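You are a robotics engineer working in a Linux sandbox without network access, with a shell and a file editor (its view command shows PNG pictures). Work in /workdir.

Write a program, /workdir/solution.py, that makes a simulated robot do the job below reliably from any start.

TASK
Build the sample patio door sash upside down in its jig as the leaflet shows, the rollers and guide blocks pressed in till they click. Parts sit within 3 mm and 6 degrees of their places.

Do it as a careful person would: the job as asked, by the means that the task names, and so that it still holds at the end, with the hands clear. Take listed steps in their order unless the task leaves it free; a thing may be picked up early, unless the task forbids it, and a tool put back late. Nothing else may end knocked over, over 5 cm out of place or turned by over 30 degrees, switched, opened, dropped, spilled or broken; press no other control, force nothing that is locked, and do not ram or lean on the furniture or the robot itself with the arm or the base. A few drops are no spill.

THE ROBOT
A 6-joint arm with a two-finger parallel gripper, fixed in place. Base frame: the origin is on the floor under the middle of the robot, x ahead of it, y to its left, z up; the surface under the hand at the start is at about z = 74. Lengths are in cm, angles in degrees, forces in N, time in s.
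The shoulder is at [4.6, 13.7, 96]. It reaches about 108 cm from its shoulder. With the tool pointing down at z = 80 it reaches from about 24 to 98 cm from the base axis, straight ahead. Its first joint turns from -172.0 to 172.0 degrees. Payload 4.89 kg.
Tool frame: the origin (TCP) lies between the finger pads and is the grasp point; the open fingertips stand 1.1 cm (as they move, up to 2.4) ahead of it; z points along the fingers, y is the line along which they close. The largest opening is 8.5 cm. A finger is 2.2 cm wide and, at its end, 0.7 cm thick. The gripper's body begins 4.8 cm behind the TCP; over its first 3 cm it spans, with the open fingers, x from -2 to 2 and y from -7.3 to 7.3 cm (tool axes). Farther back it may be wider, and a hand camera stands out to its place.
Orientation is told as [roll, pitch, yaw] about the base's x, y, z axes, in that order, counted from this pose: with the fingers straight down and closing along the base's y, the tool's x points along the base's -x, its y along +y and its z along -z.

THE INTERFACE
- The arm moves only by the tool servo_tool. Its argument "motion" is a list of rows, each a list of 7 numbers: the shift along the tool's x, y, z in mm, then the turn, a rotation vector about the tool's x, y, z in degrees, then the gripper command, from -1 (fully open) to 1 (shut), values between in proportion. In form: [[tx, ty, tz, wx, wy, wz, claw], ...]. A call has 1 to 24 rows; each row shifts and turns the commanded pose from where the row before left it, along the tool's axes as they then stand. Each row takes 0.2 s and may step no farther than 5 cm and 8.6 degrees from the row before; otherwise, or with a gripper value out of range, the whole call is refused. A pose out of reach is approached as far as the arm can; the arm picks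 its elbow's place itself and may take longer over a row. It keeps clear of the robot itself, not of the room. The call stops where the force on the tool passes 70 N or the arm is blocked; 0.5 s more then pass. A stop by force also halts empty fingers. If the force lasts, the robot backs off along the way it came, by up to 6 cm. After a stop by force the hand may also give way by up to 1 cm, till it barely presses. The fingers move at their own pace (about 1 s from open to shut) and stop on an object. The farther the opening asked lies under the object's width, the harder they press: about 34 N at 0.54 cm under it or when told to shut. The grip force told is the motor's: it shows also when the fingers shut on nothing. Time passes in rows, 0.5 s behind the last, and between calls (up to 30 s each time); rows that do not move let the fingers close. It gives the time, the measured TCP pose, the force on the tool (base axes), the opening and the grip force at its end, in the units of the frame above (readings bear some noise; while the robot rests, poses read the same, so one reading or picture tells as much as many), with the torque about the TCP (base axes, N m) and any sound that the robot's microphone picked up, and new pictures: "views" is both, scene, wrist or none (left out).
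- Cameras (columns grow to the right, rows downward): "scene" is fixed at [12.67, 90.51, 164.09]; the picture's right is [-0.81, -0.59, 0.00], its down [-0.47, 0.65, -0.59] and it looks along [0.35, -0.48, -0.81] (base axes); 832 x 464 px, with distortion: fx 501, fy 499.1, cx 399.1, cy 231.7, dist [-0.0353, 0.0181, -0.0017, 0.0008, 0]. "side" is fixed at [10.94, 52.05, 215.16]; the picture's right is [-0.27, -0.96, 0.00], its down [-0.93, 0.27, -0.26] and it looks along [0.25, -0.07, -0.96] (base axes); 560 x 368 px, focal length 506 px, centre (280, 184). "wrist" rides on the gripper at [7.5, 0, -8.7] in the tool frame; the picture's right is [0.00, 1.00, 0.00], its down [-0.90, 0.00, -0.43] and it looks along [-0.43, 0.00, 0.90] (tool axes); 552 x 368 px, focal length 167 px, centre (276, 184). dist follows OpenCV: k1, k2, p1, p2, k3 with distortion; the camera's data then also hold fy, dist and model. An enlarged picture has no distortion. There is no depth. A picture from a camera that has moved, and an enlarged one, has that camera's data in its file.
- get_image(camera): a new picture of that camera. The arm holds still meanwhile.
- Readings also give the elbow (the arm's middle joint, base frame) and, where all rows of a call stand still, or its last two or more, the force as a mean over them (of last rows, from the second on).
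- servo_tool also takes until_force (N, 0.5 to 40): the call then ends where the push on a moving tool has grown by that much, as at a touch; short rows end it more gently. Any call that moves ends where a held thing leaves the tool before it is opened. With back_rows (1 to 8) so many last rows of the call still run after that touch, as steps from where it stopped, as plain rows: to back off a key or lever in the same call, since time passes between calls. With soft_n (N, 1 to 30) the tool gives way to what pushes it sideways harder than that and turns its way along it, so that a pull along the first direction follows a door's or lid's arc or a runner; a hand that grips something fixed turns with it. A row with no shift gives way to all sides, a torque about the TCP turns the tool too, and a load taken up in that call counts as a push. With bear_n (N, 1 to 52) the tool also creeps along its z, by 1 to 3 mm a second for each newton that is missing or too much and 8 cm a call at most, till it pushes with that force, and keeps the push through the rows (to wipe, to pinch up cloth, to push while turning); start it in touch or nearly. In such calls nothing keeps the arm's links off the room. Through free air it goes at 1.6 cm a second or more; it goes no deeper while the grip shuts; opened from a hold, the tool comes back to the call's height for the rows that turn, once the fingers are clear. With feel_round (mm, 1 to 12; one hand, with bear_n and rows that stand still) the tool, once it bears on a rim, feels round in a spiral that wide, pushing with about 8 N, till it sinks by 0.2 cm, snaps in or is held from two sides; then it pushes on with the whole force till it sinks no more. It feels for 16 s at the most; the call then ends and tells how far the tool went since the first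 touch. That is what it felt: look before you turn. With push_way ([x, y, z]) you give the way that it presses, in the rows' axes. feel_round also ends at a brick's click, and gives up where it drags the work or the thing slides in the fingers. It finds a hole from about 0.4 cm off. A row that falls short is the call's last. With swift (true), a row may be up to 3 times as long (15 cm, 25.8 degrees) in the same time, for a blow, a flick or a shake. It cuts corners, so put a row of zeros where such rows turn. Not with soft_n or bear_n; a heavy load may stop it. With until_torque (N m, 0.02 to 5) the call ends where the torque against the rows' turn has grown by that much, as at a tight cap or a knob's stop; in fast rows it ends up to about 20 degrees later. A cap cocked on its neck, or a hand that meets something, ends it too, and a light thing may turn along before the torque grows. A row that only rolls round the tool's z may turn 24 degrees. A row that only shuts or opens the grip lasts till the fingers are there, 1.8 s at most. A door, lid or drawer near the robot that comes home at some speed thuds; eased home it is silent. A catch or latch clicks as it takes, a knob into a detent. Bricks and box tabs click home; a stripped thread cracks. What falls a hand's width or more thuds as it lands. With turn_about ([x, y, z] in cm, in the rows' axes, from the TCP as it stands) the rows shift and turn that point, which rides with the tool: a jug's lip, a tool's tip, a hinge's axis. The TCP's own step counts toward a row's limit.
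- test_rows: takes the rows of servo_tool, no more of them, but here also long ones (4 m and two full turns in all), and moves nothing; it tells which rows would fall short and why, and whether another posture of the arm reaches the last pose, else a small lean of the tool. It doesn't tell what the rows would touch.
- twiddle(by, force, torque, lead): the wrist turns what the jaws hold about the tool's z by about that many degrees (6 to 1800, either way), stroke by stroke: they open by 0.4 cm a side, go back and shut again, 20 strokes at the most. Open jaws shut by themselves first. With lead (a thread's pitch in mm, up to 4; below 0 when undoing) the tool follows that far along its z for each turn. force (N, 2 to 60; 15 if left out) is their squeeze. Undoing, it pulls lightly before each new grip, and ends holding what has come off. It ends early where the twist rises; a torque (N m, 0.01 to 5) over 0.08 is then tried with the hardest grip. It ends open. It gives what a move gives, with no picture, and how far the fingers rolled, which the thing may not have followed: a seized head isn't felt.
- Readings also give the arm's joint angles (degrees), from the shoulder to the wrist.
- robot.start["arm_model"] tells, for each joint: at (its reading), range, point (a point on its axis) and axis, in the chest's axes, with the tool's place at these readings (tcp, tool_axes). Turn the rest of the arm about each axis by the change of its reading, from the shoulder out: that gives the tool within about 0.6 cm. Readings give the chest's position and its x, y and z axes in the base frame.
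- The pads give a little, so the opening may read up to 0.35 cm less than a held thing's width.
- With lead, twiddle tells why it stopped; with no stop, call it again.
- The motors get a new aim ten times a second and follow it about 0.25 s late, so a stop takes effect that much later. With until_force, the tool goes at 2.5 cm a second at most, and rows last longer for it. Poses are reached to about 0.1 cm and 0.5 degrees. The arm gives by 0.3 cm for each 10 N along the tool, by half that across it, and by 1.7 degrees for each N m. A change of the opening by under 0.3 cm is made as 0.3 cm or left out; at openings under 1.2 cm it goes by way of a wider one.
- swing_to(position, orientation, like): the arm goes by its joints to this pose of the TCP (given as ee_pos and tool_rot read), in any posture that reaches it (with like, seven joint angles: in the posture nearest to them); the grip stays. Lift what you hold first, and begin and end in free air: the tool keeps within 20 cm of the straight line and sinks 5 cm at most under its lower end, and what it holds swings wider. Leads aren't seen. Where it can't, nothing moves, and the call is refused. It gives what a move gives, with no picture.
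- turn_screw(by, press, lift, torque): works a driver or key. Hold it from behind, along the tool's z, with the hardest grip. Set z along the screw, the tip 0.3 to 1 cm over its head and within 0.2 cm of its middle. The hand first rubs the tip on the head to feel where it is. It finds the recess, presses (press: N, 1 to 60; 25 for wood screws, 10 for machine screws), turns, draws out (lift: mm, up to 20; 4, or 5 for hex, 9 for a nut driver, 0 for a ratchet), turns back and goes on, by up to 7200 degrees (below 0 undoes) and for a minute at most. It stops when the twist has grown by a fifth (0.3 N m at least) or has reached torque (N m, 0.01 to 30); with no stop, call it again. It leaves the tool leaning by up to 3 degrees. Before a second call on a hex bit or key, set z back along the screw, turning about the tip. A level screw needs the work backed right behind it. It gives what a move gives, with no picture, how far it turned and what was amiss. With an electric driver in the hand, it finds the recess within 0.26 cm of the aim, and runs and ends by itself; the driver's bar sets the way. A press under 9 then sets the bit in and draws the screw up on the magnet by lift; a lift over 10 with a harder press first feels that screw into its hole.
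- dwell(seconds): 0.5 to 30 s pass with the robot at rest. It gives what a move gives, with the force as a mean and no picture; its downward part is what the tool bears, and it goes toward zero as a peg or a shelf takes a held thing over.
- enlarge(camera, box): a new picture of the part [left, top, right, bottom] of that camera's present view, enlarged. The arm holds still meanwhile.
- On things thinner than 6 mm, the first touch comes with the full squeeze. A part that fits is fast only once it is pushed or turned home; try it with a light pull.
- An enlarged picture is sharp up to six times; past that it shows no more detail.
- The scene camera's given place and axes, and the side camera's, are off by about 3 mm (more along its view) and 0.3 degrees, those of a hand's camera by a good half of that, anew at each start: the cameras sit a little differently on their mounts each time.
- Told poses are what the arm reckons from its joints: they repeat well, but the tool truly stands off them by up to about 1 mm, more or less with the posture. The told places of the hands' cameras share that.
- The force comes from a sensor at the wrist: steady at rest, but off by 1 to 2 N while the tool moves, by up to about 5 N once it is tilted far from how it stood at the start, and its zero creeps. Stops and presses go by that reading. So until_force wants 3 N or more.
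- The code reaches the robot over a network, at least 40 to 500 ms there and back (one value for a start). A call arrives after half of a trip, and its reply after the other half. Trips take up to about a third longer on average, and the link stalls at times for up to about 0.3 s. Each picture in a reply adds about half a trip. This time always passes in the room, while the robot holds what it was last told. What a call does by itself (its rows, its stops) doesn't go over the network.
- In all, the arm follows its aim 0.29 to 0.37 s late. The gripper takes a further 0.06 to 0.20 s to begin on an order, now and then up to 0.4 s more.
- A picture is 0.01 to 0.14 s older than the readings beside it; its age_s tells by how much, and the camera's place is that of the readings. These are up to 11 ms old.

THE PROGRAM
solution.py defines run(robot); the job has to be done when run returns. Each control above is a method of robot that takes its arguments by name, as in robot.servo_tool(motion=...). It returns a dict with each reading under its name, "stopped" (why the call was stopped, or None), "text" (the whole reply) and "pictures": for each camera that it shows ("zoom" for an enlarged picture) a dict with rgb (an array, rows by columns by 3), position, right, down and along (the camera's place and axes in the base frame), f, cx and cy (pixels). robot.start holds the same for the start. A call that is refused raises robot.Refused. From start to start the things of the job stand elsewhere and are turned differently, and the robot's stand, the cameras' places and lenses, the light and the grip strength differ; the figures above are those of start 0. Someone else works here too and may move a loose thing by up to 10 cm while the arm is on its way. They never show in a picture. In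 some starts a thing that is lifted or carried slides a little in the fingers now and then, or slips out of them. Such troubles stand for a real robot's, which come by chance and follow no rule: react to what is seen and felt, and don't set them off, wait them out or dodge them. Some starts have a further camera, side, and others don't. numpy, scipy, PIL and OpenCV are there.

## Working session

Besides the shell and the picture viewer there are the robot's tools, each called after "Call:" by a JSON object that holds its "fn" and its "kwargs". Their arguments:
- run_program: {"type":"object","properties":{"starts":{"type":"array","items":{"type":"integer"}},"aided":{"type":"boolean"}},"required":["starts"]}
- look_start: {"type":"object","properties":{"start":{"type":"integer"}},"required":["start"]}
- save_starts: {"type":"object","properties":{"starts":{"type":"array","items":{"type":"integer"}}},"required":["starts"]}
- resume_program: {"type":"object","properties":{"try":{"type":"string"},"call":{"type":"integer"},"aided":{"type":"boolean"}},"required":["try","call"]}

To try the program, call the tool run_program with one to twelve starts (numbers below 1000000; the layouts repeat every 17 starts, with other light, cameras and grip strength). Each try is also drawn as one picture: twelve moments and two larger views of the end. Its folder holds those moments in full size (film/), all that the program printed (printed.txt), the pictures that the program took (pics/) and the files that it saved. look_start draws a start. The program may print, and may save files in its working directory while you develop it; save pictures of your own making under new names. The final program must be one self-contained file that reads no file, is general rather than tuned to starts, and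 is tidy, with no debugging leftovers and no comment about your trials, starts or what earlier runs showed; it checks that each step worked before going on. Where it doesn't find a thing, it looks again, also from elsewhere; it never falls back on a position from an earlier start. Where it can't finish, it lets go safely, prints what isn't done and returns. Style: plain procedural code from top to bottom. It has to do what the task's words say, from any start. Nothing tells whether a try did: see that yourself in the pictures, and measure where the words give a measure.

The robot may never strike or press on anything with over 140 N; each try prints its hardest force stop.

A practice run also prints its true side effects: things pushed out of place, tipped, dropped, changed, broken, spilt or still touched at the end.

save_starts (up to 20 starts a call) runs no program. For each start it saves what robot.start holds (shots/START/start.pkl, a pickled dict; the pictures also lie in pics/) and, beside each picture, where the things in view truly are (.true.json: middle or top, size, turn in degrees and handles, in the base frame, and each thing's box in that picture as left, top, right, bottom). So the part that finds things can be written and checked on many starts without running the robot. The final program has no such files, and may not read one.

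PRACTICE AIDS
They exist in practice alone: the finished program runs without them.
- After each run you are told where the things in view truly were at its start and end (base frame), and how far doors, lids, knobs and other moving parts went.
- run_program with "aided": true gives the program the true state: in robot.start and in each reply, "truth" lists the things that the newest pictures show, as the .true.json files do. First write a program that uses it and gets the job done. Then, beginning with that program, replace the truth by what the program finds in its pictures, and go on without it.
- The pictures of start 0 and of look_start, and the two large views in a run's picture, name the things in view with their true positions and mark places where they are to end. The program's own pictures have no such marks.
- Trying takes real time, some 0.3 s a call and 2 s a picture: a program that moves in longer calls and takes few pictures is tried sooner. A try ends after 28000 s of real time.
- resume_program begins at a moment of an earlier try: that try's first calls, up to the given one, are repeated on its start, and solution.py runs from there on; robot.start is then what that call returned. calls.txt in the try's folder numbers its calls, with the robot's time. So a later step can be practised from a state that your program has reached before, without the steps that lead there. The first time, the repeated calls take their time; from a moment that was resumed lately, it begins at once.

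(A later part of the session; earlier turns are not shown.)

```bash
cd /workdir && cat src/d_survey.py
```

```text
# ---------------------------------------------------------------- finding the bench

BENCH_DEPTH, BENCH_WIDTH = 48, 84
BENCH_TINT = np.array([0.05, -0.2])


def tints(image):
    """Brightness, red over green and blue over green, all as logarithms."""
    logs = np.log(image + 10)
    return np.stack([logs.mean(-1), logs[..., 0] - logs[..., 1], logs[..., 2] - logs[..., 1]], -1)


def grid(pose, half_x, half_y, cell):
    x, y = np.meshgrid(*[np.arange(-half + cell / 2, half, cell) for half in (half_x, half_y)], indexing='ij')
    return apply(pose, np.stack([x, y, 0 * x], -1))


def find_bench(view):
    """The pose of the middle of the beige bench top; its x points to the wall."""
    outline = np.zeros((BENCH_DEPTH + 8, BENCH_WIDTH + 8), 'f4')
    outline[4:-4, 4:-4] = 1
    front, sides = np.zeros_like(outline), np.zeros_like(outline)
    front[3:5, 4:-4] = 0.5 / BENCH_WIDTH
    sides[4:-4, [3, 4, -5, -4]] = 0.25 / BENCH_DEPTH
    patch = outline / outline.sum() - 0.5 * (1 - outline) / (1 - outline).sum()
    best = (-np.inf, None)
    for yaw in range(-15, 16, 3):
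        points = grid(frame((60, 0, world.top), (0, 0, yaw)), 70, 120, 1)
        seen = tints(sample(view.image, project(view, points)))
        beige = np.nan_to_num(np.exp(-(((seen[..., 1:] - BENCH_TINT) / 0.11) ** 2).sum(-1) / 2)).astype('f4')
        steps = [np.minimum(np.nan_to_num(norm(np.gradient(seen, axis=k), axis=-1)), 0.15).astype('f4') for k in (0, 1)]
        score = cv2.filter2D(beige, -1, patch) + cv2.filter2D(steps[0], -1, 2 * front) + cv2.filter2D(steps[1], -1, 2 * sides)
        if score.max() > best[0]:
            best = (score.max(), frame(points.reshape(-1, 3)[score.argmax()] - [0.5, 0.5, 0], (0, 0, yaw)))
    note('bench', float(best[0]), show(best[1]))  #DEV
    return best[1]


def keep_out_around(bench):
    """The wall, and the room that things on the neighbouring benches may take up."""
    back, side = BENCH_DEPTH / 2, BENCH_WIDTH / 2
    boxes = [box((back - 0.5, back + 40), (-200, 200), (-70, 150))]
    for sign in (-1, 1):
        boxes += [box((-back, back), sign * np.array([side + 2.5, side + 60]), (0, 11)),
                  box((4, back), sign * np.array([side + 6, side + 60]), (0, 33))]
    return bench @ np.array(boxes)


def looking(eye, target, yaw):
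    """The tool pose with the camera at eye and the fingers parallel to its line of sight to the target."""
    sight = unit(target - eye)
    lean = unit(np.cross([0, 0, -1], sight)) * np.degrees(np.arccos(-sight[2]))
    return frame(eye, lean) @ turned(z=yaw) @ POINTING_DOWN @ frame(-NOMINAL_MOUNT[:3, 3])


def usable(poses, carried, around, margin):
    joints, reached = joints_for(poses)
    boxes = arm_boxes(joints[reached], carried)
    reached[reached] = (clearance(boxes, around) > margin) & (lowest(boxes) > world.top + margin)
    return reached


def look_from(eye, target, yaw, zoom=1.75):
    """A picture of the target from the nearest spot to eye that the arm can get to, or None."""
    inward = unit((arm.shoulder - eye) * [1, 1, 0])
    shifts = sorted((inward * back + [0, 0, up] for back in range(0, 40, 3) for up in range(0, 20, 3)), key=norm)
    poses = np.array([looking(eye + shift, target, yaw) for shift in shifts])
    for pose in poses[usable(poses, carried_boxes(), obstacles(), 2.5)][:3]:
        if route(arm.aim, pose, carried_boxes(), obstacles()):
            travel(pose)
            return photo(zoom, target if zoom > 1.75 else None)
    return None


def survey_views(shift):
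    """Pictures of the whole bench from a row of spots before it and a row above it."""
    spots = [(-25, -28), (6, -30), (6, -6), (-25, -4), (-25, 20), (5, 18), (2, 38), (-25, 40)]
    ends = apply(world.bench, [(0, -30, 0), (0, 30, 0)])
    if norm(ends - arm.aim[:3, 3], axis=1).argmin():
        spots.reverse()
    return with_colours([look_from(apply(world.bench, (x + shift, y - shift, 42)), apply(world.bench, (-5, 0.8 * y, 0)), 0)
                         for x, y in spots])


def calibrate(views):
    """Finds how the hand's camera really sits, from pictures of the jig with the hand turned different ways."""
    solids = [blockers(view, world.jig) for view in views]
    jig = fit_pose(world.jig, world.jig.pose, views[-4:], FLAT, (0.7, 0.5)).pose

    def poses(values):
        return frame(values[:3], values[3:6]), jig @ frame(values[6:9], (0, 0, values[9]))

    def layout(values):
        error, pose = poses(values)
        return [(view, view.told @ error, JIG.shape, pose, s) for view, s in zip(views, solids)]

    def attempt(x, y):
        return fit_edges(layout, [0.1] * 3 + [0.15] * 3 + [1, 1, 0.03, 3], (0.4, 0.3, 0.25, 0.15, 0.1, 0.1), np.r_[x, y, np.zeros(8)])

    values, fits = max(itertools.starmap(attempt, [(0, 0), *rectangle(0.25, 0.25)]), key=lambda fit: fit[1].mean())
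    note('calibration', values, float(fits.mean()))  #DEV
    arm.mount_error, world.jig.pose = poses(values)


def calibrate_scene(view, things):
    """Finds how the fixed camera really looks, from things whose places are known. Tells whether they fit."""
    solids = [blockers(view, thing) for thing in things]

    def error(values):
        return frame(values[:3], values[3:])

    def layout(values):
        return [(view, view.told @ error(values), thing.kind.shape, thing.pose, s) for thing, s in zip(things, solids)]

    tries = [fit_edges(layout, [0.1, 0.1, 0.15, 0.3, 0.3, 0.1], (0.5, 0.3, 0.2, 0.12), np.r_[0, 0, 0, x, y, 0])
             for x, y in itertools.product((-0.6, -0.3, 0, 0.3, 0.6), repeat=2)]
    values, fits = max(tries, key=lambda fit: fit[1].mean())
    note('scene calibration', values, float(fits.mean()), len(fits))  #DEV
    world.scene_error = error(values)
    return fits.mean() > 0.4 and len(fits) > 60


# ---------------------------------------------------------------- finding things on the bench

CELL = 0.25
SLICE = (BENCH_DEPTH / 2 + 3, BENCH_WIDTH / 2 + 9)
FLAT = (1, 1, 0, 0, 0, 8)


def ramp(values, low, high):
    return np.clip((values - low) / (high - low), 0, 1)


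def against_bench(view):
    """The tints of a view, less those of the bare bench nearby."""
    seen = tints(cv2.GaussianBlur(view.image, (0, 0), 0.8))
    on_bench = sample(seen, project(view, grid(world.bench, 23, 41, 0.5))).reshape(-1, 3)
    on_bench = on_bench[norm(on_bench[:, 1:] - BENCH_TINT, axis=1) < 0.2]
    seen -= np.median(on_bench if len(on_bench) > 50 else seen.reshape(-1, 3), 0)
    for _ in range(2):
        small = seen[2::4, 2::4]
        bare = np.exp(-((small / [0.25, 0.035, 0.05]) ** 2).sum(-1, keepdims=True)).astype('f4')
        drift = cv2.GaussianBlur(small * bare, (0, 0), 10) / (cv2.GaussianBlur(bare, (0, 0), 10)[..., None] + 0.02)
        seen -= cv2.resize(drift, seen.shape[1::-1])
    return seen


def colour_maps(view):
    """For each colour, how well a pixel goes with it: 1 if it has it, 0 on the bench, 0.4 on other things."""
    light, red, blue = against_bench(view).transpose(2, 0, 1)
    dark = ramp(3 * (red + blue) - light, 0.5, 0.75) * ramp(light, -0.25, -0.4)
    neutral = ramp(blue - red / 2, 0.05, 0.11)
    silver = neutral * ramp(light, -0.75, -0.55)
    maps = dict(dark=dark, silver=silver, white=silver * ramp(light, -0.3, -0.05), grey=silver * ramp(light, 0.2, 0),
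                wood=ramp(red - blue, 0.12, 0.22) * ramp(light, -1.1, -0.8))
    other = 0.4 * np.max([neutral, *maps.values()], 0)
    return {colour: np.maximum(share, other).astype('f4') for colour, share in maps.items()}


def with_colours(views):
    """The views that could be taken, each with its maps of colours."""
    return [Record(**vars(view), colours=colour_maps(view)) for view in views if view]


def covered(view, boxes):
    """The pixels that some boxes take up."""
    mask = np.zeros(view.image.shape[:2], 'u1')
    camera = camera_of(view)
    corners = np.array(list(itertools.product((-1, 1), repeat=3)))
    lattice = np.array([a + (b - a) * k / 8 for a, b in itertools.combinations(corners, 2) if norm(a - b) == 2 for k in range(9)])
    for some_box in boxes:
        points = apply(some_box, lattice)
        points = points[(points - camera[:3, 3]) @ camera[:3, 2] > 1]
        if len(points):
            cv2.fillConvexPoly(mask, cv2.convexHull(np.round(project(view, points)).astype('i4')), 1)
    return cv2.dilate(mask, np.ones((3, 3))) > 0


def unexplained(view, colour, things):
    """A view's map of a colour, with gaps where the robot and some things are."""
    return np.where(covered(view, [*view.robot, *(t.pose @ b for t in things for b in t.kind.boxes)]), np.nan, view.colours[colour])


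def colour_slice(views, maps, height):
    """How well all views agree on a colour, over a plane at some height above the bench."""
    points = grid(raised(world.bench, height), *SLICE, CELL)
    corners = points[[0, 0, -1, -1], [0, -1, 0, -1]]
    cells = np.array([[0, 0], [1, 0], [0, 1], [1, 1]]) * (np.array(points.shape[1::-1]) - 1)
    logs = []
    for view, share in zip(views, maps):
        camera = camera_of(view)
        lens = np.array([[view.focal[0], 0, view.centre[0]], [0, view.focal[1], view.centre[1]], [0, 0, 1]])
        warp = np.linalg.lstsq(np.c_[cells, np.ones(4)], apply(inv(camera), corners) @ lens.T, rcond=None)[0].T
        logs.append(np.log(0.08 + cv2.warpPerspective(share, warp, points.shape[1::-1], borderValue=np.nan,
                                                      flags=cv2.INTER_LINEAR | cv2.WARP_INVERSE_MAP)))
    count = np.isfinite(logs).sum(0)
    return np.where(count > 0, np.exp((np.nansum(logs, 0) + 0.5 * np.log(0.3)) / (count + 0.5)) - 0.08, 0).astype('f4')


def rectangles_in(plane, half, yaws, wanted, open_sides=(0, 1, 2, 3)):
    """Where rectangles of a size stand out from a slice: (score, pose on the bench), best first."""
    span = int(norm(plane.shape)) + 1
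    inner = np.maximum(np.round((np.array(half) - 0.2) / CELL).astype(int), 1)
    near = inner + 3
    far = near + 3
    strips = [(near[0], far[0], -inner[1], inner[1]), (-far[0], -near[0], -inner[1], inner[1]),
              (-inner[0], inner[0], near[1], far[1]), (-inner[0], inner[0], -far[1], -near[1])]
    peaks, edge = [], far.max()
    for yaw in yaws:
        warp = cv2.getRotationMatrix2D((span / 2 - 0.5, span / 2 - 0.5), yaw, 1)
        warp[:, 2] += np.array(plane.shape[::-1]) / 2 - span / 2
        sums = cv2.integral(np.pad(cv2.warpAffine(plane, warp, (span, span), flags=cv2.INTER_LINEAR | cv2.WARP_INVERSE_MAP), edge),
                            sdepth=cv2.CV_32F)

        def mean(top, bottom, left, right):
            a, b, c, d = (sums[edge + i:edge + i + span, edge + j:edge + j + span] for i in (top, bottom) for j in (left, right))
            return (a - b - c + d) / ((bottom - top) * (right - left))

        sides = np.array([mean(*strips[k]) for k in open_sides])
        score = mean(-inner[0], inner[0], -inner[1], inner[1]) - 0.5 * (sides.max(0) + sides.mean(0))
        for _ in range(wanted):
            _, best, _, (column, row) = cv2.minMaxLoc(score)
            cv2.circle(score, (column, row), int(max(inner.min() * 2, inner.max(), 6)), -1, -1)
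            peaks.append((best, world.bench @ turned(z=yaw) @ frame(np.array([row - span / 2, column - span / 2, 0]) * CELL)))
    chosen = []
    for score, pose in sorted(peaks, key=lambda peak: -peak[0]):
        if score > 0.15 and all(norm(pose[:3, 3] - other[:3, 3]) > max(min(half), 0.5 * max(half), 1.5) for _, other in chosen):
            chosen.append((score, pose))
    return chosen[:wanted]


def part_of(kind, pose):
    return Record(kind=kind, pose=pose, built=False, doubtful=False, merit=0, shifts=0)


def same_pose(kind, a, b, distance=0.5, angle=10):
    return any((apart(a, b @ turn) < (distance, angle)).all() for turn in kind.alike)


def resting_ways(kind):
    """Turns that bring each axis of a thing up, leaving out those that make no difference."""
    if kind in (JIG, HOLDER):
        return [turned()]
    return [turned(), turned(x=90), turned(y=90)][:2 if kind.half[0] == kind.half[1] else 3]


def standing(kind, way, foot):
    """The pose of a thing that stands in a way on a spot."""
    return foot @ frame((0, 0, np.abs(way[2, :3]) @ kind.half)) @ way


def on_wheel(kind, pose):
    return kind is ROLLER and pose[2, 2] < -0.5


def nearest_way(kind, pose):
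    """The way of standing on a face that is most like a pose."""
    return max((way for way in FACES_UP if not on_wheel(kind, way)), key=lambda way: way[2, :3] @ pose[2, :3])


def underside(kind, pose):
    return apply(pose, kind.shape.edges[:, 0])[:, 2].min()


def flips(kind, pose, slack=0.01):
    """The pose of a thing, and the different ones in which it takes up the same room, give or take slack."""
    half, poses = extent(kind.bulk), [pose]
    for turn in [] if kind in (JIG, HOLDER) else CUBE_TURNS:
        other = pose @ frame(kind.bulk[:3, 3]) @ turn @ frame(-kind.bulk[:3, 3])
        other = raised(other, lowest(pose @ kind.bulk[None]) - lowest(other @ kind.bulk[None]))
        fills = np.abs(extent(turn @ kind.bulk) - half).max() < slack
        if fills and underside(kind, other) > world.top - 0.7 and not any(same_pose(kind, other, p) for p in poses):
            poses.append(other)
    return poses


def colour_at(point, colour, views):
    shares = [sample(view.colours[colour], project(view, point)[None, None])[0, 0] for view in views]
    return np.mean([share for share in shares if np.isfinite(share)] or [0])


def best_fit(thing, poses, views, spread, reaches):
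    """The best fit of a thing from several first guesses, whichever way round it is."""
    def worth(fit):
        wheel = colour_at(apply(fit.pose, (0, 0, 1.2)), 'wood', views) if thing.kind is ROLLER else 1
        return fit.evidence - abs(fit.evidence) * 0.7 * (1 - wheel)

    rough = max((fit_pose(thing, pose, views, spread, reaches[:-1]) for pose in poses), key=lambda fit: fit.evidence)
    return max((fit_pose(thing, pose, views, spread, reaches[1:]) for pose in flips(thing.kind, rough.pose)), key=worth)


def candidates(kind, way, views, maps, wanted):
    """Things of a kind that may be resting in a way, each with a merit."""
    bulk = standing(kind, way, np.eye(4)) @ kind.bulk
    half = extent(bulk)
    plane = colour_slice(views, maps, bulk[2, 3] + half[2] - 0.15)
    period = 90 if half[0] == half[1] else 180
    spots = rectangles_in(plane, half[:2], np.arange(0, period, np.clip(np.degrees(0.4 / half[:2].max()), 2, 12)), wanted)
    if half[:2].max() < 1.3 * half[:2].min() < 3:
        nudges = [turned(z=yaw) for yaw in range(0, period, 30)]
    else:
        nudges = [frame(np.eye(3)[half[:2].argmin()] * shift) for shift in (0, -0.45, 0.45)]
        nudges += [turned(z=yaw) for yaw in (-3, 3) if half[:2].max() > 4]
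    upright_pane = kind is PANE and way[2, 2] > 0.5
    if upright_pane:
        spots += [(0.8, raised(t.pose, HOLDER_FLOOR)) for t in world.things if t.kind is HOLDER]
        nudges = [frame((shift, 0, 0), (lean, 0, 0)) for shift in (0, -0.8, 0.8) for lean in (-2, 2)]
    found = []
    for score, spot in spots:
        thing = part_of(kind, spot)
        poses = [standing(kind, way, spot @ nudge @ frame(bulk[:3, 3] * [-1, -1, 0])) for nudge in nudges]
        fit = best_fit(thing, poses, views, (1, 1, 0, 2, 2, 8) if upright_pane else FLAT, (0.6, 0.35, 0.2))
        thing.pose, thing.quality, thing.merit = fit.pose, fit.quality, score * fit.quality ** 2
        if abs(apply(inv(world.bench), fit.pose[:3, 3])[0]) < BENCH_DEPTH / 2 - 0.3:
            found.append(thing)
    return found


def missing(kind):
    return dict((k.name, count) for k, count in STOCK)[kind.name] - sum(t.kind is kind for t in world.things)


def search(kinds, views):
    """Adds to the known things those of the kinds that the views show."""
    for _ in range(2):
        maps = {kind.name: [unexplained(view, kind.colour, world.things) for view in views] for kind in kinds if missing(kind)}
        found = [thing for kind in kinds if missing(kind) for way in resting_ways(kind)
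                 for thing in candidates(kind, way, views, maps[kind.name], missing(kind) + 1)]
        count = len(world.things)
        for thing in sorted(found, key=lambda t: -t.merit):
            taken = [t.pose @ t.kind.boxes for t in world.things if {t.kind.name, thing.kind.name} != {PANE.name, HOLDER.name}]
            free = clearance((thing.pose @ thing.kind.boxes)[None], np.concatenate(taken))[0] > -0.3
            if free and thing.merit > .04: note('   cand', thing.kind.name, show(thing.pose), float(thing.quality), float(thing.merit), missing(thing.kind))  #DEV
            if free and missing(thing.kind) and thing.quality > 0.42 and thing.merit > 0.08:
                thing.doubtful = thing.quality < 0.55 and thing.kind not in (JIG, HOLDER)
                world.things.append(thing)
        if len(world.things) == count:
            break


def find_leaflet(views):
    plane = colour_slice(views, [view.colours['silver'] for view in views], 0.5)
    leaflet = part_of(LEAFLET, world.bench)
    for score, spot in rectangles_in(plane, (1.5, 21), np.arange(-30, 31, 2), 4, open_sides=(1, 3)):
        fit = fit_pose(leaflet, spot @ frame((-1.5, 0, 0)), views, FLAT, (1.5, 1, 0.6, 0.3))
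        if abs(apply(inv(world.bench), fit.pose[:3, 3])[0]) < BENCH_DEPTH / 2 - 5 and score * fit.quality > leaflet.merit:
            leaflet.pose, leaflet.merit = fit.pose, score * fit.quality
    if leaflet.merit < 0.1:
        raise Trouble('the leaflet was not found')
    world.things.append(leaflet)


# ---------------------------------------------------------------- finding parts that have fallen

FREE = (0.5, 0.5, 0.5, 8, 8, 8)


def skin_of(kind):
    """Spots on the faces that have a part's colour, and their normals, scaled by each spot's share of the outline."""
    spots, normals = [], []
    for face in (some_box @ turn for some_box in kind.opaque[:1 if kind is ROLLER else None] for turn in FACES_UP):
        half = norm(face[:3, :2], axis=0)
        steps = [(np.arange(count) + 0.5) / count * 2 - 1 for count in np.clip(np.round(half / 0.35), 1, 10)]
        on_face = apply(face, list(itertools.product(*steps, [1])))
        spots += [*on_face]
        normals += [unit(face[:3, 2]) * half.prod() / len(on_face)] * len(on_face)
    return np.array(spots), 4 * np.array(normals) / norm(normals, axis=1).sum()


def stray_colour(kind, views):
    """For each view, where a part's colour shows against the bench, the jig or the holder and is not accounted for."""
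    things, top = [t for t in world.things if t.kind.colour != 'wood'], world.bench @ box((-24, 24), (-42, 42), (-0.1, 0))
    return [np.where(covered(view, [top]), unexplained(view, kind.colour, things), np.nan) for view in views]


def stray_spots(kind, views):
    """The few spots on or a little over the bench that have a part's colour from all sides."""
    heights, maps = (0.6, 1.6, 2.8, 4.2, 6), stray_colour(kind, views)
    shares = np.array([cv2.blur(colour_slice(views, maps, height), (4, 4)) for height in heights]).ravel()
    points = np.array([grid(raised(world.bench, height), *SLICE, CELL) for height in heights]).reshape(-1, 3)
    spots = []
    while len(spots) < 3 and shares.max() > 0.4:
        spots.append(points[shares.argmax()])
        shares[norm((points - spots[-1])[:, :2], axis=1) < 1.5 + kind.half.max()] = 0
    return spots


def best_covers(kind, spot, views):
    """The poses at a spot in which a part's outline best covers its colour, found by trial, and how well they do."""
    spots, normals = skin_of(kind)
    maps = [np.nan_to_num(2 * share - 1, nan=-0.1) for share in stray_colour(kind, views)]
    chance = np.random.default_rng(0)
    levers = np.sqrt((spots ** 2).sum(1).mean() - (spots ** 2).mean(0))

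    def cover(turns, places):
        points = spots @ turns.transpose(0, 2, 1) + places[:, None]
        sunk = np.maximum(world.top - points[..., 2].min(1), 0)
        points[..., 2] += sunk[:, None]
        places[:, 2] += sunk
        areas = np.array([np.einsum('pij,pi->pj', turns, unit(camera_of(view)[:3, 3] - places)) @ normals.T for view in views]).clip(0)
        return (areas * [sample(share, project(view, points), 0) for view, share in zip(views, maps)]).sum(2).mean(0)

    turns = Rotation.from_quat(chance.normal(size=(4000, 4))).as_matrix()
    places = spot - np.einsum('pij,pj->pi', turns, chance.choice(spots, 4000)) + chance.normal(0, 0.4, (4000, 3))
    best = cover(turns, places).argsort()[-12:]
    for noise in np.geomspace(0.6, 0.06, 14):
        steps = chance.normal(0, noise, (12, 50, 6)) * (np.arange(50) > 0)[:, None]
        turns = turns[best].repeat(50, 0) @ Rotation.from_rotvec(steps[..., 3:].reshape(-1, 3) / levers).as_matrix()
        places = (places[best, None] + 0.6 * steps[..., :3]).reshape(-1, 3)
        covers = cover(turns, places)
        best = covers.reshape(12, 50).argmax(1) + 50 * np.arange(12)
    best = best[np.argsort(-covers[best])[:6]]
    return [np.r_[np.c_[turns[k], places[k]], [[0, 0, 0, 1]]] for k in best], covers[best[0]]


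def could_rest(kind, pose):
    """Whether a part at a pose is over the bench, stands on something and is not inside anything."""
    gap = clearance((pose @ kind.boxes)[None], np.concatenate([t.pose @ t.kind.boxes for t in world.things]))[0]
    over_bench = (np.abs(apply(inv(world.bench), pose[:3, 3])[:2]) < (BENCH_DEPTH / 2 + 0.5, BENCH_WIDTH / 2 + 3)).all()
    return over_bench and gap > -0.9 and min(gap, underside(kind, pose) - world.top) < 0.7


def locate(kind, spot, views):
    """A part at a spot in whatever pose fits best. It lies flat on the bench if it nearly does."""
    poses, cover = best_covers(kind, spot, views)
    thing = part_of(kind, poses[0])
    fit = best_fit(thing, poses, views, FREE, (0.5, 0.3, 0.2, 0.12))
    way = nearest_way(kind, fit.pose)
    flat = standing(kind, way, level(fit.pose @ inv(way), world.top))
    if (apart(flat, fit.pose) < (0.8, 20)).all():
        flat = best_fit(thing, [flat], views, FLAT, (0.5, 0.3, 0.2, 0.12))
        fit = flat if flat.quality > 0.9 * fit.quality else fit
    thing.pose, thing.quality, thing.merit = fit.pose, fit.quality, max(cover, 0) * fit.quality * could_rest(kind, fit.pose)
    note('   locate', kind.name, len(views), show(fit.pose), 'cover', float(cover), 'q', float(fit.quality), fit.count, 'merit', float(thing.merit), versus(thing, fit.pose))  #DEV
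    return thing


def views_round(spot, large):
    """Close pictures of a spot from the sides from which it can be seen."""
    solids = [solid_of(t.pose @ b) for t in world.things for b in t.kind.boxes]
    eyes = [spot + (32 if large else 24) * turned(z=yaw)[:3, :3] @ unit(np.array([0.7, 0, 1])) for yaw in range(0, 360, 45)]
    eyes = [eye for eye in eyes if not hidden(spot[None] + [0, 0, 0.5], eye, solids)[0]]
    eyes = [spot + [0, 0, 30]] + eyes[::2 if len(eyes) > 5 else 1]
    return with_colours([look_from(eye, spot, 0, 1.8 if large else 3) for eye in eyes])


def find_fallen(views):
    """Takes a close look at the parts that are in doubt, and at spots where a missing part may lie in any pose."""
    checked = []
    for _ in range(8):
        guesses = [t for t in world.things if t.doubtful]
        guesses = guesses or [locate(kind, spot, views) for kind, _ in STOCK[2:] if missing(kind) for spot in stray_spots(kind, views)]
        guesses = [t for t in guesses if t.doubtful or (t.merit > 0.03 and all(apart(t.pose, pose)[0] > 2 for pose in checked))]
        if not guesses:
            return
        guess = max(guesses, key=lambda t: t.merit)
        checked.append(guess.pose)
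        world.things = others(guess)
        world.keep_out = np.concatenate([world.keep_out, guess.pose @ guess.kind.boxes])
        close = views_round(guess.pose[:3, 3], guess.kind.half.max() > 3)
        world.keep_out = keep_out_around(world.bench)
        spot = apply(guess.pose, guess.kind.opaque[0][:3, 3])
        found = [locate(kind, spot, close) for kind, _ in STOCK[2:] if missing(kind) and close]
        if found and max(t.merit for t in found) > 0.2:
            world.things.append(max(found, key=lambda t: t.merit))
```

```bash
cd /workdir && cat src/e_grasp.py
```

```text
# ---------------------------------------------------------------- choosing a grip

HOPELESS = 16


def handles_of(kind):
    """The blocks of a part that the pads can pinch, and spots on it to aim them at."""
    if kind is ROLLER:
        return [kind.bulk, box((-1.2, 1.2), (-0.42, 0.42), (0.5, 1.7))], [(0, 0, z) for z in (-0.7, -0.35, 0, 0.6, 1.2)]
    if kind is GUIDE:
        return [box((-1.1, 1.1), (-1.1, 1.1), (0.1, 0.9)), box((-0.68, 0.68), (-0.68, 0.68), (-1.1, 0.1))], [(0, 0, 0.5)]
    if kind is SEAL:
        return [box((-1.8, 1.8), (-0.7, 0.7), (-1.2, 0)), box((-1.67, 1.67), (-0.57, 0.57), (0, 1))], [(0, 0, -0.6), (0, 0, 0.6)]
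    ends = np.array([-1, 1]) * (kind.half[2] - 1)
    if kind is PANE:
        return [kind.bulk], [(x, 0, 0.9 * z) for x in (-6, -3, 0, 3, 6) for z in ends] + [(-7.2, 0, 0), (7.2, 0, 0)]
    if kind in (HEAD_RAIL, ROLLER_RAIL):
        return [kind.bulk], [(x, 0, z) for x in (-3, 0, 3) for z in ends]
    return [kind.bulk], [(0, 0, z) for z in (*ends, *ends / 2, 0)]


def grips_of(kind):
    """The ways to hold a part: tool poses in its frame, with width, middle of the contact and a cost."""
    blocks, spots = handles_of(kind)
    pad = grid(frame((0, 0, -1.8), (90, 0, 0)), 1.1, 1.8, 0.2).reshape(-1, 3)
    grips = []
    for axis, across in enumerate((turned(z=90), turned(), turned(x=90))):
        if kind.half[axis] > 3 or (axis == 2 and kind not in (HEAD_RAIL, ROLLER_RAIL)):
            continue
        for spot, angle, depth in itertools.product(spots, range(0, 360, 15), (-0.3, 0, 0.3, 0.6, 0.9, 1.2)):
            tips = frame(spot * (1 - np.eye(3)[axis])) @ across @ turned(y=angle) @ frame((0, 0, depth))
            points = apply(tips, pad)
            widths = np.max([(np.abs(np.delete(apply(inv(b), points), axis, 1)) < 1).all(1) * 2 * b[axis, axis] for b in blocks], 0)
            touching = points[widths > max(widths.max() - 0.05, 0)]
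            area = 0.04 * len(touching)
            tool = tips @ frame((0, 0, -fingertip(widths.max())))
            if area > 0.7 and clearance((tool @ hand_boxes(widths.max())[:4])[None], kind.boxes)[0] > 1:
                grips += [(tool @ turn, widths.max(), touching.mean(0), 2.5 / area + 0.1 * widths.max()) for turn in HALF_TURN]
    tools, widths, contacts, costs = map(np.array, zip(*grips))
    return Record(tools=tools, widths=widths, contacts=contacts, costs=costs, skews=0 * costs)


def standoff(kind, pose, tool, width):
    """The tool drawn back along its fingers till they are clear of a part."""
    rise = (pose[2, 3] + np.abs(pose[2, :3]) @ kind.half + 2.5) - (tool[..., 2, 3] + fingertip(width) * tool[..., 2, 2])
    back = tool.copy()
    back[..., :3, 3] -= tool[..., :3, 2] * np.clip(rise / np.maximum(-tool[..., 2, 2], 0.5), 4, 9)[..., None]
    return back


def skew_grips(thing):
    """Grips that are turned about the upright against a part's faces. They only do to shift it."""
    grips, middle = thing.kind.grips, frame(thing.pose[:3, 3])
    yaws = np.array([0] if thing.kind.half[0] > 3 else [0, 15, -15, 30, -30, 45])
    tools = np.concatenate([inv(thing.pose) @ middle @ turned(z=yaw) @ inv(middle) @ thing.pose @ grips.tools for yaw in yaws])
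    skews = np.repeat(np.abs(yaws), len(grips.tools))
    spans = 2 * extent(inv(tools) @ thing.kind.bulk)[:, 1]
    widths = np.where(skews > 0, np.ceil(2 * spans) / 2, np.tile(grips.widths, len(yaws)))
    costs = np.tile(grips.costs, len(yaws)) + 0.15 * skews + np.where(widths < 7.1, 0, np.inf)
    return Record(tools=tools, widths=widths, contacts=np.tile(grips.contacts, (len(yaws), 1)), costs=costs, skews=skews)


def grip_costs(kind, grips, pose, rise, play, things):
    """What speaks against each grip on a part at a pose among things: lean, tight room, leverage and a poor view.

    rise is how far the part goes straight up from there, play how much wider the fingers open.
    """
    tools = pose @ grips.tools
    lean = np.degrees(np.arccos(np.clip(-tools[:, 2, 2], -1, 1)))
    sight = unit(pose[:3, 3] - (tools @ NOMINAL_MOUNT)[:, :3, 3])
    costs = (lean / 30) ** 1.5 + 1.2 * (1 + sight[:, 2]) + 0.6 * norm((grips.contacts @ pose[:3, :3].T)[:, :2], axis=1)
    tips = tools[:, 2, 3] + fingertip(grips.widths) * tools[:, 2, 2] - 1.1 * np.abs(tools[:, 2, 0])
    costs[(lean > 93) | (tips < world.top + 0.1) | np.isinf(grips.costs)] = np.inf
    tight = np.concatenate([t.pose @ t.kind.boxes for t in things if t.built or t.kind is HOLDER])
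    loose = np.concatenate([world.keep_out] + [t.pose @ t.kind.boxes for t in things if not (t.built or t.kind is HOLDER)])
    back = standoff(kind, pose, tools, grips.widths)
    middle = tools.copy()
    middle[:, :3, 3] = (tools + back)[:, :3, 3] / 2
    widths, which = np.unique(grips.widths, return_inverse=True)
    gaps = np.full((2, len(tools)), 1.5)
    for poses, extra in ((tools, 0), (tools, play), (middle, play), (back, play), (frame((0, 0, rise)) @ tools, 0)):
        left = np.nonzero(np.isfinite(costs))[0]
        if not len(left):
            break
        joints, reached = joints_for(poses[left])
        costs[left] += np.where(reached, 0.02 * np.maximum(35 - joints[:, 2], 0), np.inf)
        joints, left = joints[reached], left[reached]
        boxes = arm_boxes(joints, np.array([hand_boxes(min(w + extra, FULL_OPENING)) for w in widths])[which[left]])
        gaps[:, left] = np.minimum(gaps[:, left], [np.minimum(clearance(boxes, tight, 1.5), lowest(boxes) - world.top),
                                                   clearance(boxes, loose, 1.5)])
        costs[(gaps[0] < 0.13) | (gaps[1] < 0.2)] = np.inf
    return costs + 3 * np.maximum(0.4 - gaps[0], 0) + 2 * (1.5 - gaps[1]) ** 2


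def lift_of(thing):
    return 3.0 if thing.kind is PANE else 1.5


def sash_before(kind):
    """The parts of the sash as they will stand when the last part of a kind is fetched."""
    count = max(index for index, step in enumerate(STEPS) if step.kind is kind)
    return [Record(kind=step.kind, pose=world.jig.pose @ step.place, built=True) for step in STEPS[:count]]


def cost_later(kind, pose):
    """What it will cost to take a part at a pose beside the grown sash."""
    things = [t for t in world.things if t.kind in (JIG, HOLDER, LEAFLET)] + sash_before(kind)
    return min((kind.grips.costs + grip_costs(kind, kind.grips, pose, 1.5, 1.6, things)).min(), HOPELESS)


def free_spots(thing, count):
    """Roomy spots on the bench within easy reach."""
    spots = np.array([frame(p) for p in grid(world.bench, BENCH_DEPTH / 2 - 8, BENCH_WIDTH / 2 - 10, 2).reshape(-1, 3)])
    room = clearance(spots[:, None] @ box((-0.1, 0.1), (-0.1, 0.1), (0, 12)), obstacles(thing), 13)
    worth = room - 0.2 * np.maximum(np.abs(norm(spots[:, :2, 3] - arm.shoulder[:2], axis=1) - 58) - 8, 0)
    worth -= 0.05 * norm(spots[:, :2, 3] - thing.pose[:2, 3], axis=1)
    chosen = []
    for _ in range(count):
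        chosen.append(spots[worth.argmax()])
        worth[norm(spots[:, :3, 3] - chosen[-1][:3, 3], axis=1) < 14] = -np.inf
    return chosen


def resting_places(thing, ways=FACES_UP):
    """Poses in which a part can be put down to be taken again: on the bench, or for the pane in its holder."""
    kind, around, places = thing.kind, obstacles(thing), []
    if kind is PANE:
        return [Record(pose=standing(kind, turned(y=90 * k), raised(t.pose, HOLDER_FLOOR) @ turn), rise=4, cost=3 + k % 2, final=False)
                for t in world.things if t.kind is HOLDER for k in range(4) for turn in HALF_TURN]
    for spot, way, yaw in itertools.product(free_spots(thing, 3), ways, range(0, 360, 30)):
        pose = standing(kind, way, spot @ turned(z=yaw))
        half = np.abs(way[:3, :3]) @ kind.half
        steady = half[:2].min() / half[2] > 0.1 and not on_wheel(kind, pose)
        on_bench = (np.abs(apply(inv(world.bench), pose[:3, 3])) + extent(inv(world.bench) @ pose @ kind.boxes[0]))[0] < BENCH_DEPTH / 2
        if steady and on_bench and clearance((pose @ kind.boxes)[None], around)[0] > 2:
            places.append(Record(pose=pose, rise=1.5, cost=3 + 0.4 * half[2] / half[:2].min(), final=False))
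    return places


def taking_costs(thing, grips):
    """The cost of taking a part with each grip, and how much wider than the part the fingers then open."""
    wide, narrow = (grip_costs(thing.kind, grips, thing.pose, lift_of(thing), play, others(thing)) + 2 * (2 - play) for play in (2, 1))
    swing = np.abs(joints_for(thing.pose @ grips.tools)[0] - joints_for(arm.aim)[0]).max(1)
    return grips.costs + np.minimum(wide, narrow) + 0.002 * swing, np.where(wide <= narrow, 2.0, 1.0)


def plans_from(thing, grips, plays, goals, table):
    """The cheapest grips for each goal, from a table of costs."""
    plans = []
    for goal, costs in zip(goals, table):
        for k in np.argsort(costs)[:4]:
            if np.isfinite(costs[k]):
                swing = np.ptp(joints_for(np.array([thing.pose, goal.pose]) @ grips.tools[k])[0], axis=0).max()
                plans.append(Record(thing=thing, goal=goal, cost=costs[k] + 0.002 * swing, tool=grips.tools[k], width=grips.widths[k],
                                    contact=grips.contacts[k], skew=grips.skews[k], play=plays[k]))
    return plans


def direct_plans(thing, goals):
    """Ways to bring a part to one of its goals with one grip."""
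    kind, grips = thing.kind, thing.kind.grips
    taking, plays = taking_costs(thing, grips)
    table = [taking + grip_costs(kind, grips, goal.pose, goal.rise, 1.2, others(thing)) + goal.cost for goal in goals]
    return plans_from(thing, grips, plays, goals, table)


def regrip_plans(thing, goals):
    """Ways to bring a part to a resting place from which a few more grips lead to one of its goals."""
    kind, grips = thing.kind, thing.kind.grips
    taking, plays = taking_costs(thing, grips)
    rests = resting_places(thing)
    if not rests or np.isinf(taking).all():
        return []
    onward = np.min([grip_costs(kind, grips, goal.pose, goal.rise, 1.2, others(thing)) + goal.cost for goal in goals], 0)
    resting = np.array([grip_costs(kind, grips, rest.pose, rest.rise, 1.6, others(thing)) for rest in rests])
    for _ in range(3):
        via = resting + ((resting + grips.costs + onward).min(1) + [rest.cost for rest in rests])[:, None]
        onward = np.minimum(onward, via.min(0))
    return plans_from(thing, grips, plays, rests, taking + via)


def shifting_plans(thing):
    """Ways to bring a part, the same way up, to a roomier spot."""
    if thing.kind is PANE:
        return []
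    grips = skew_grips(thing)
    taking, plays = taking_costs(thing, grips)
    best = np.argsort(taking)[:60]
    grips = Record(**{name: values[best] for name, values in vars(grips).items()})
    rests = resting_places(thing, [nearest_way(thing.kind, thing.pose)])
    rests = [rest for rest in rests if apart(rest.pose, thing.pose)[0] > 5 and np.isfinite(taking[best[0]])]
    table = [taking[best] + grip_costs(thing.kind, grips, rest.pose, rest.rise, 1.6, others(thing)) + cost_later(thing.kind, rest.pose)
             for rest in rests]
    return plans_from(thing, grips, plays[best], rests, table)


def first_with_a_way(plans):
    """The cheapest plan for which the arm has a clear way to the part, and with it to the goal."""
    for plan in sorted(plans, key=lambda plan: plan.cost)[:24]:
        thing, goal = plan.thing, plan.goal
        opened = hand_boxes(min(plan.width + plan.play, FULL_OPENING))
        loaded = np.concatenate([hand_boxes(plan.width), inv(plan.tool) @ thing.kind.boxes])
        if (route(arm.aim, standoff(thing.kind, thing.pose, thing.pose @ plan.tool, plan.width), opened, obstacles())
                and route(raised(thing.pose, lift_of(thing)) @ plan.tool, raised(goal.pose, goal.rise) @ plan.tool, loaded, obstacles(thing))):
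            return plan
    return None
```

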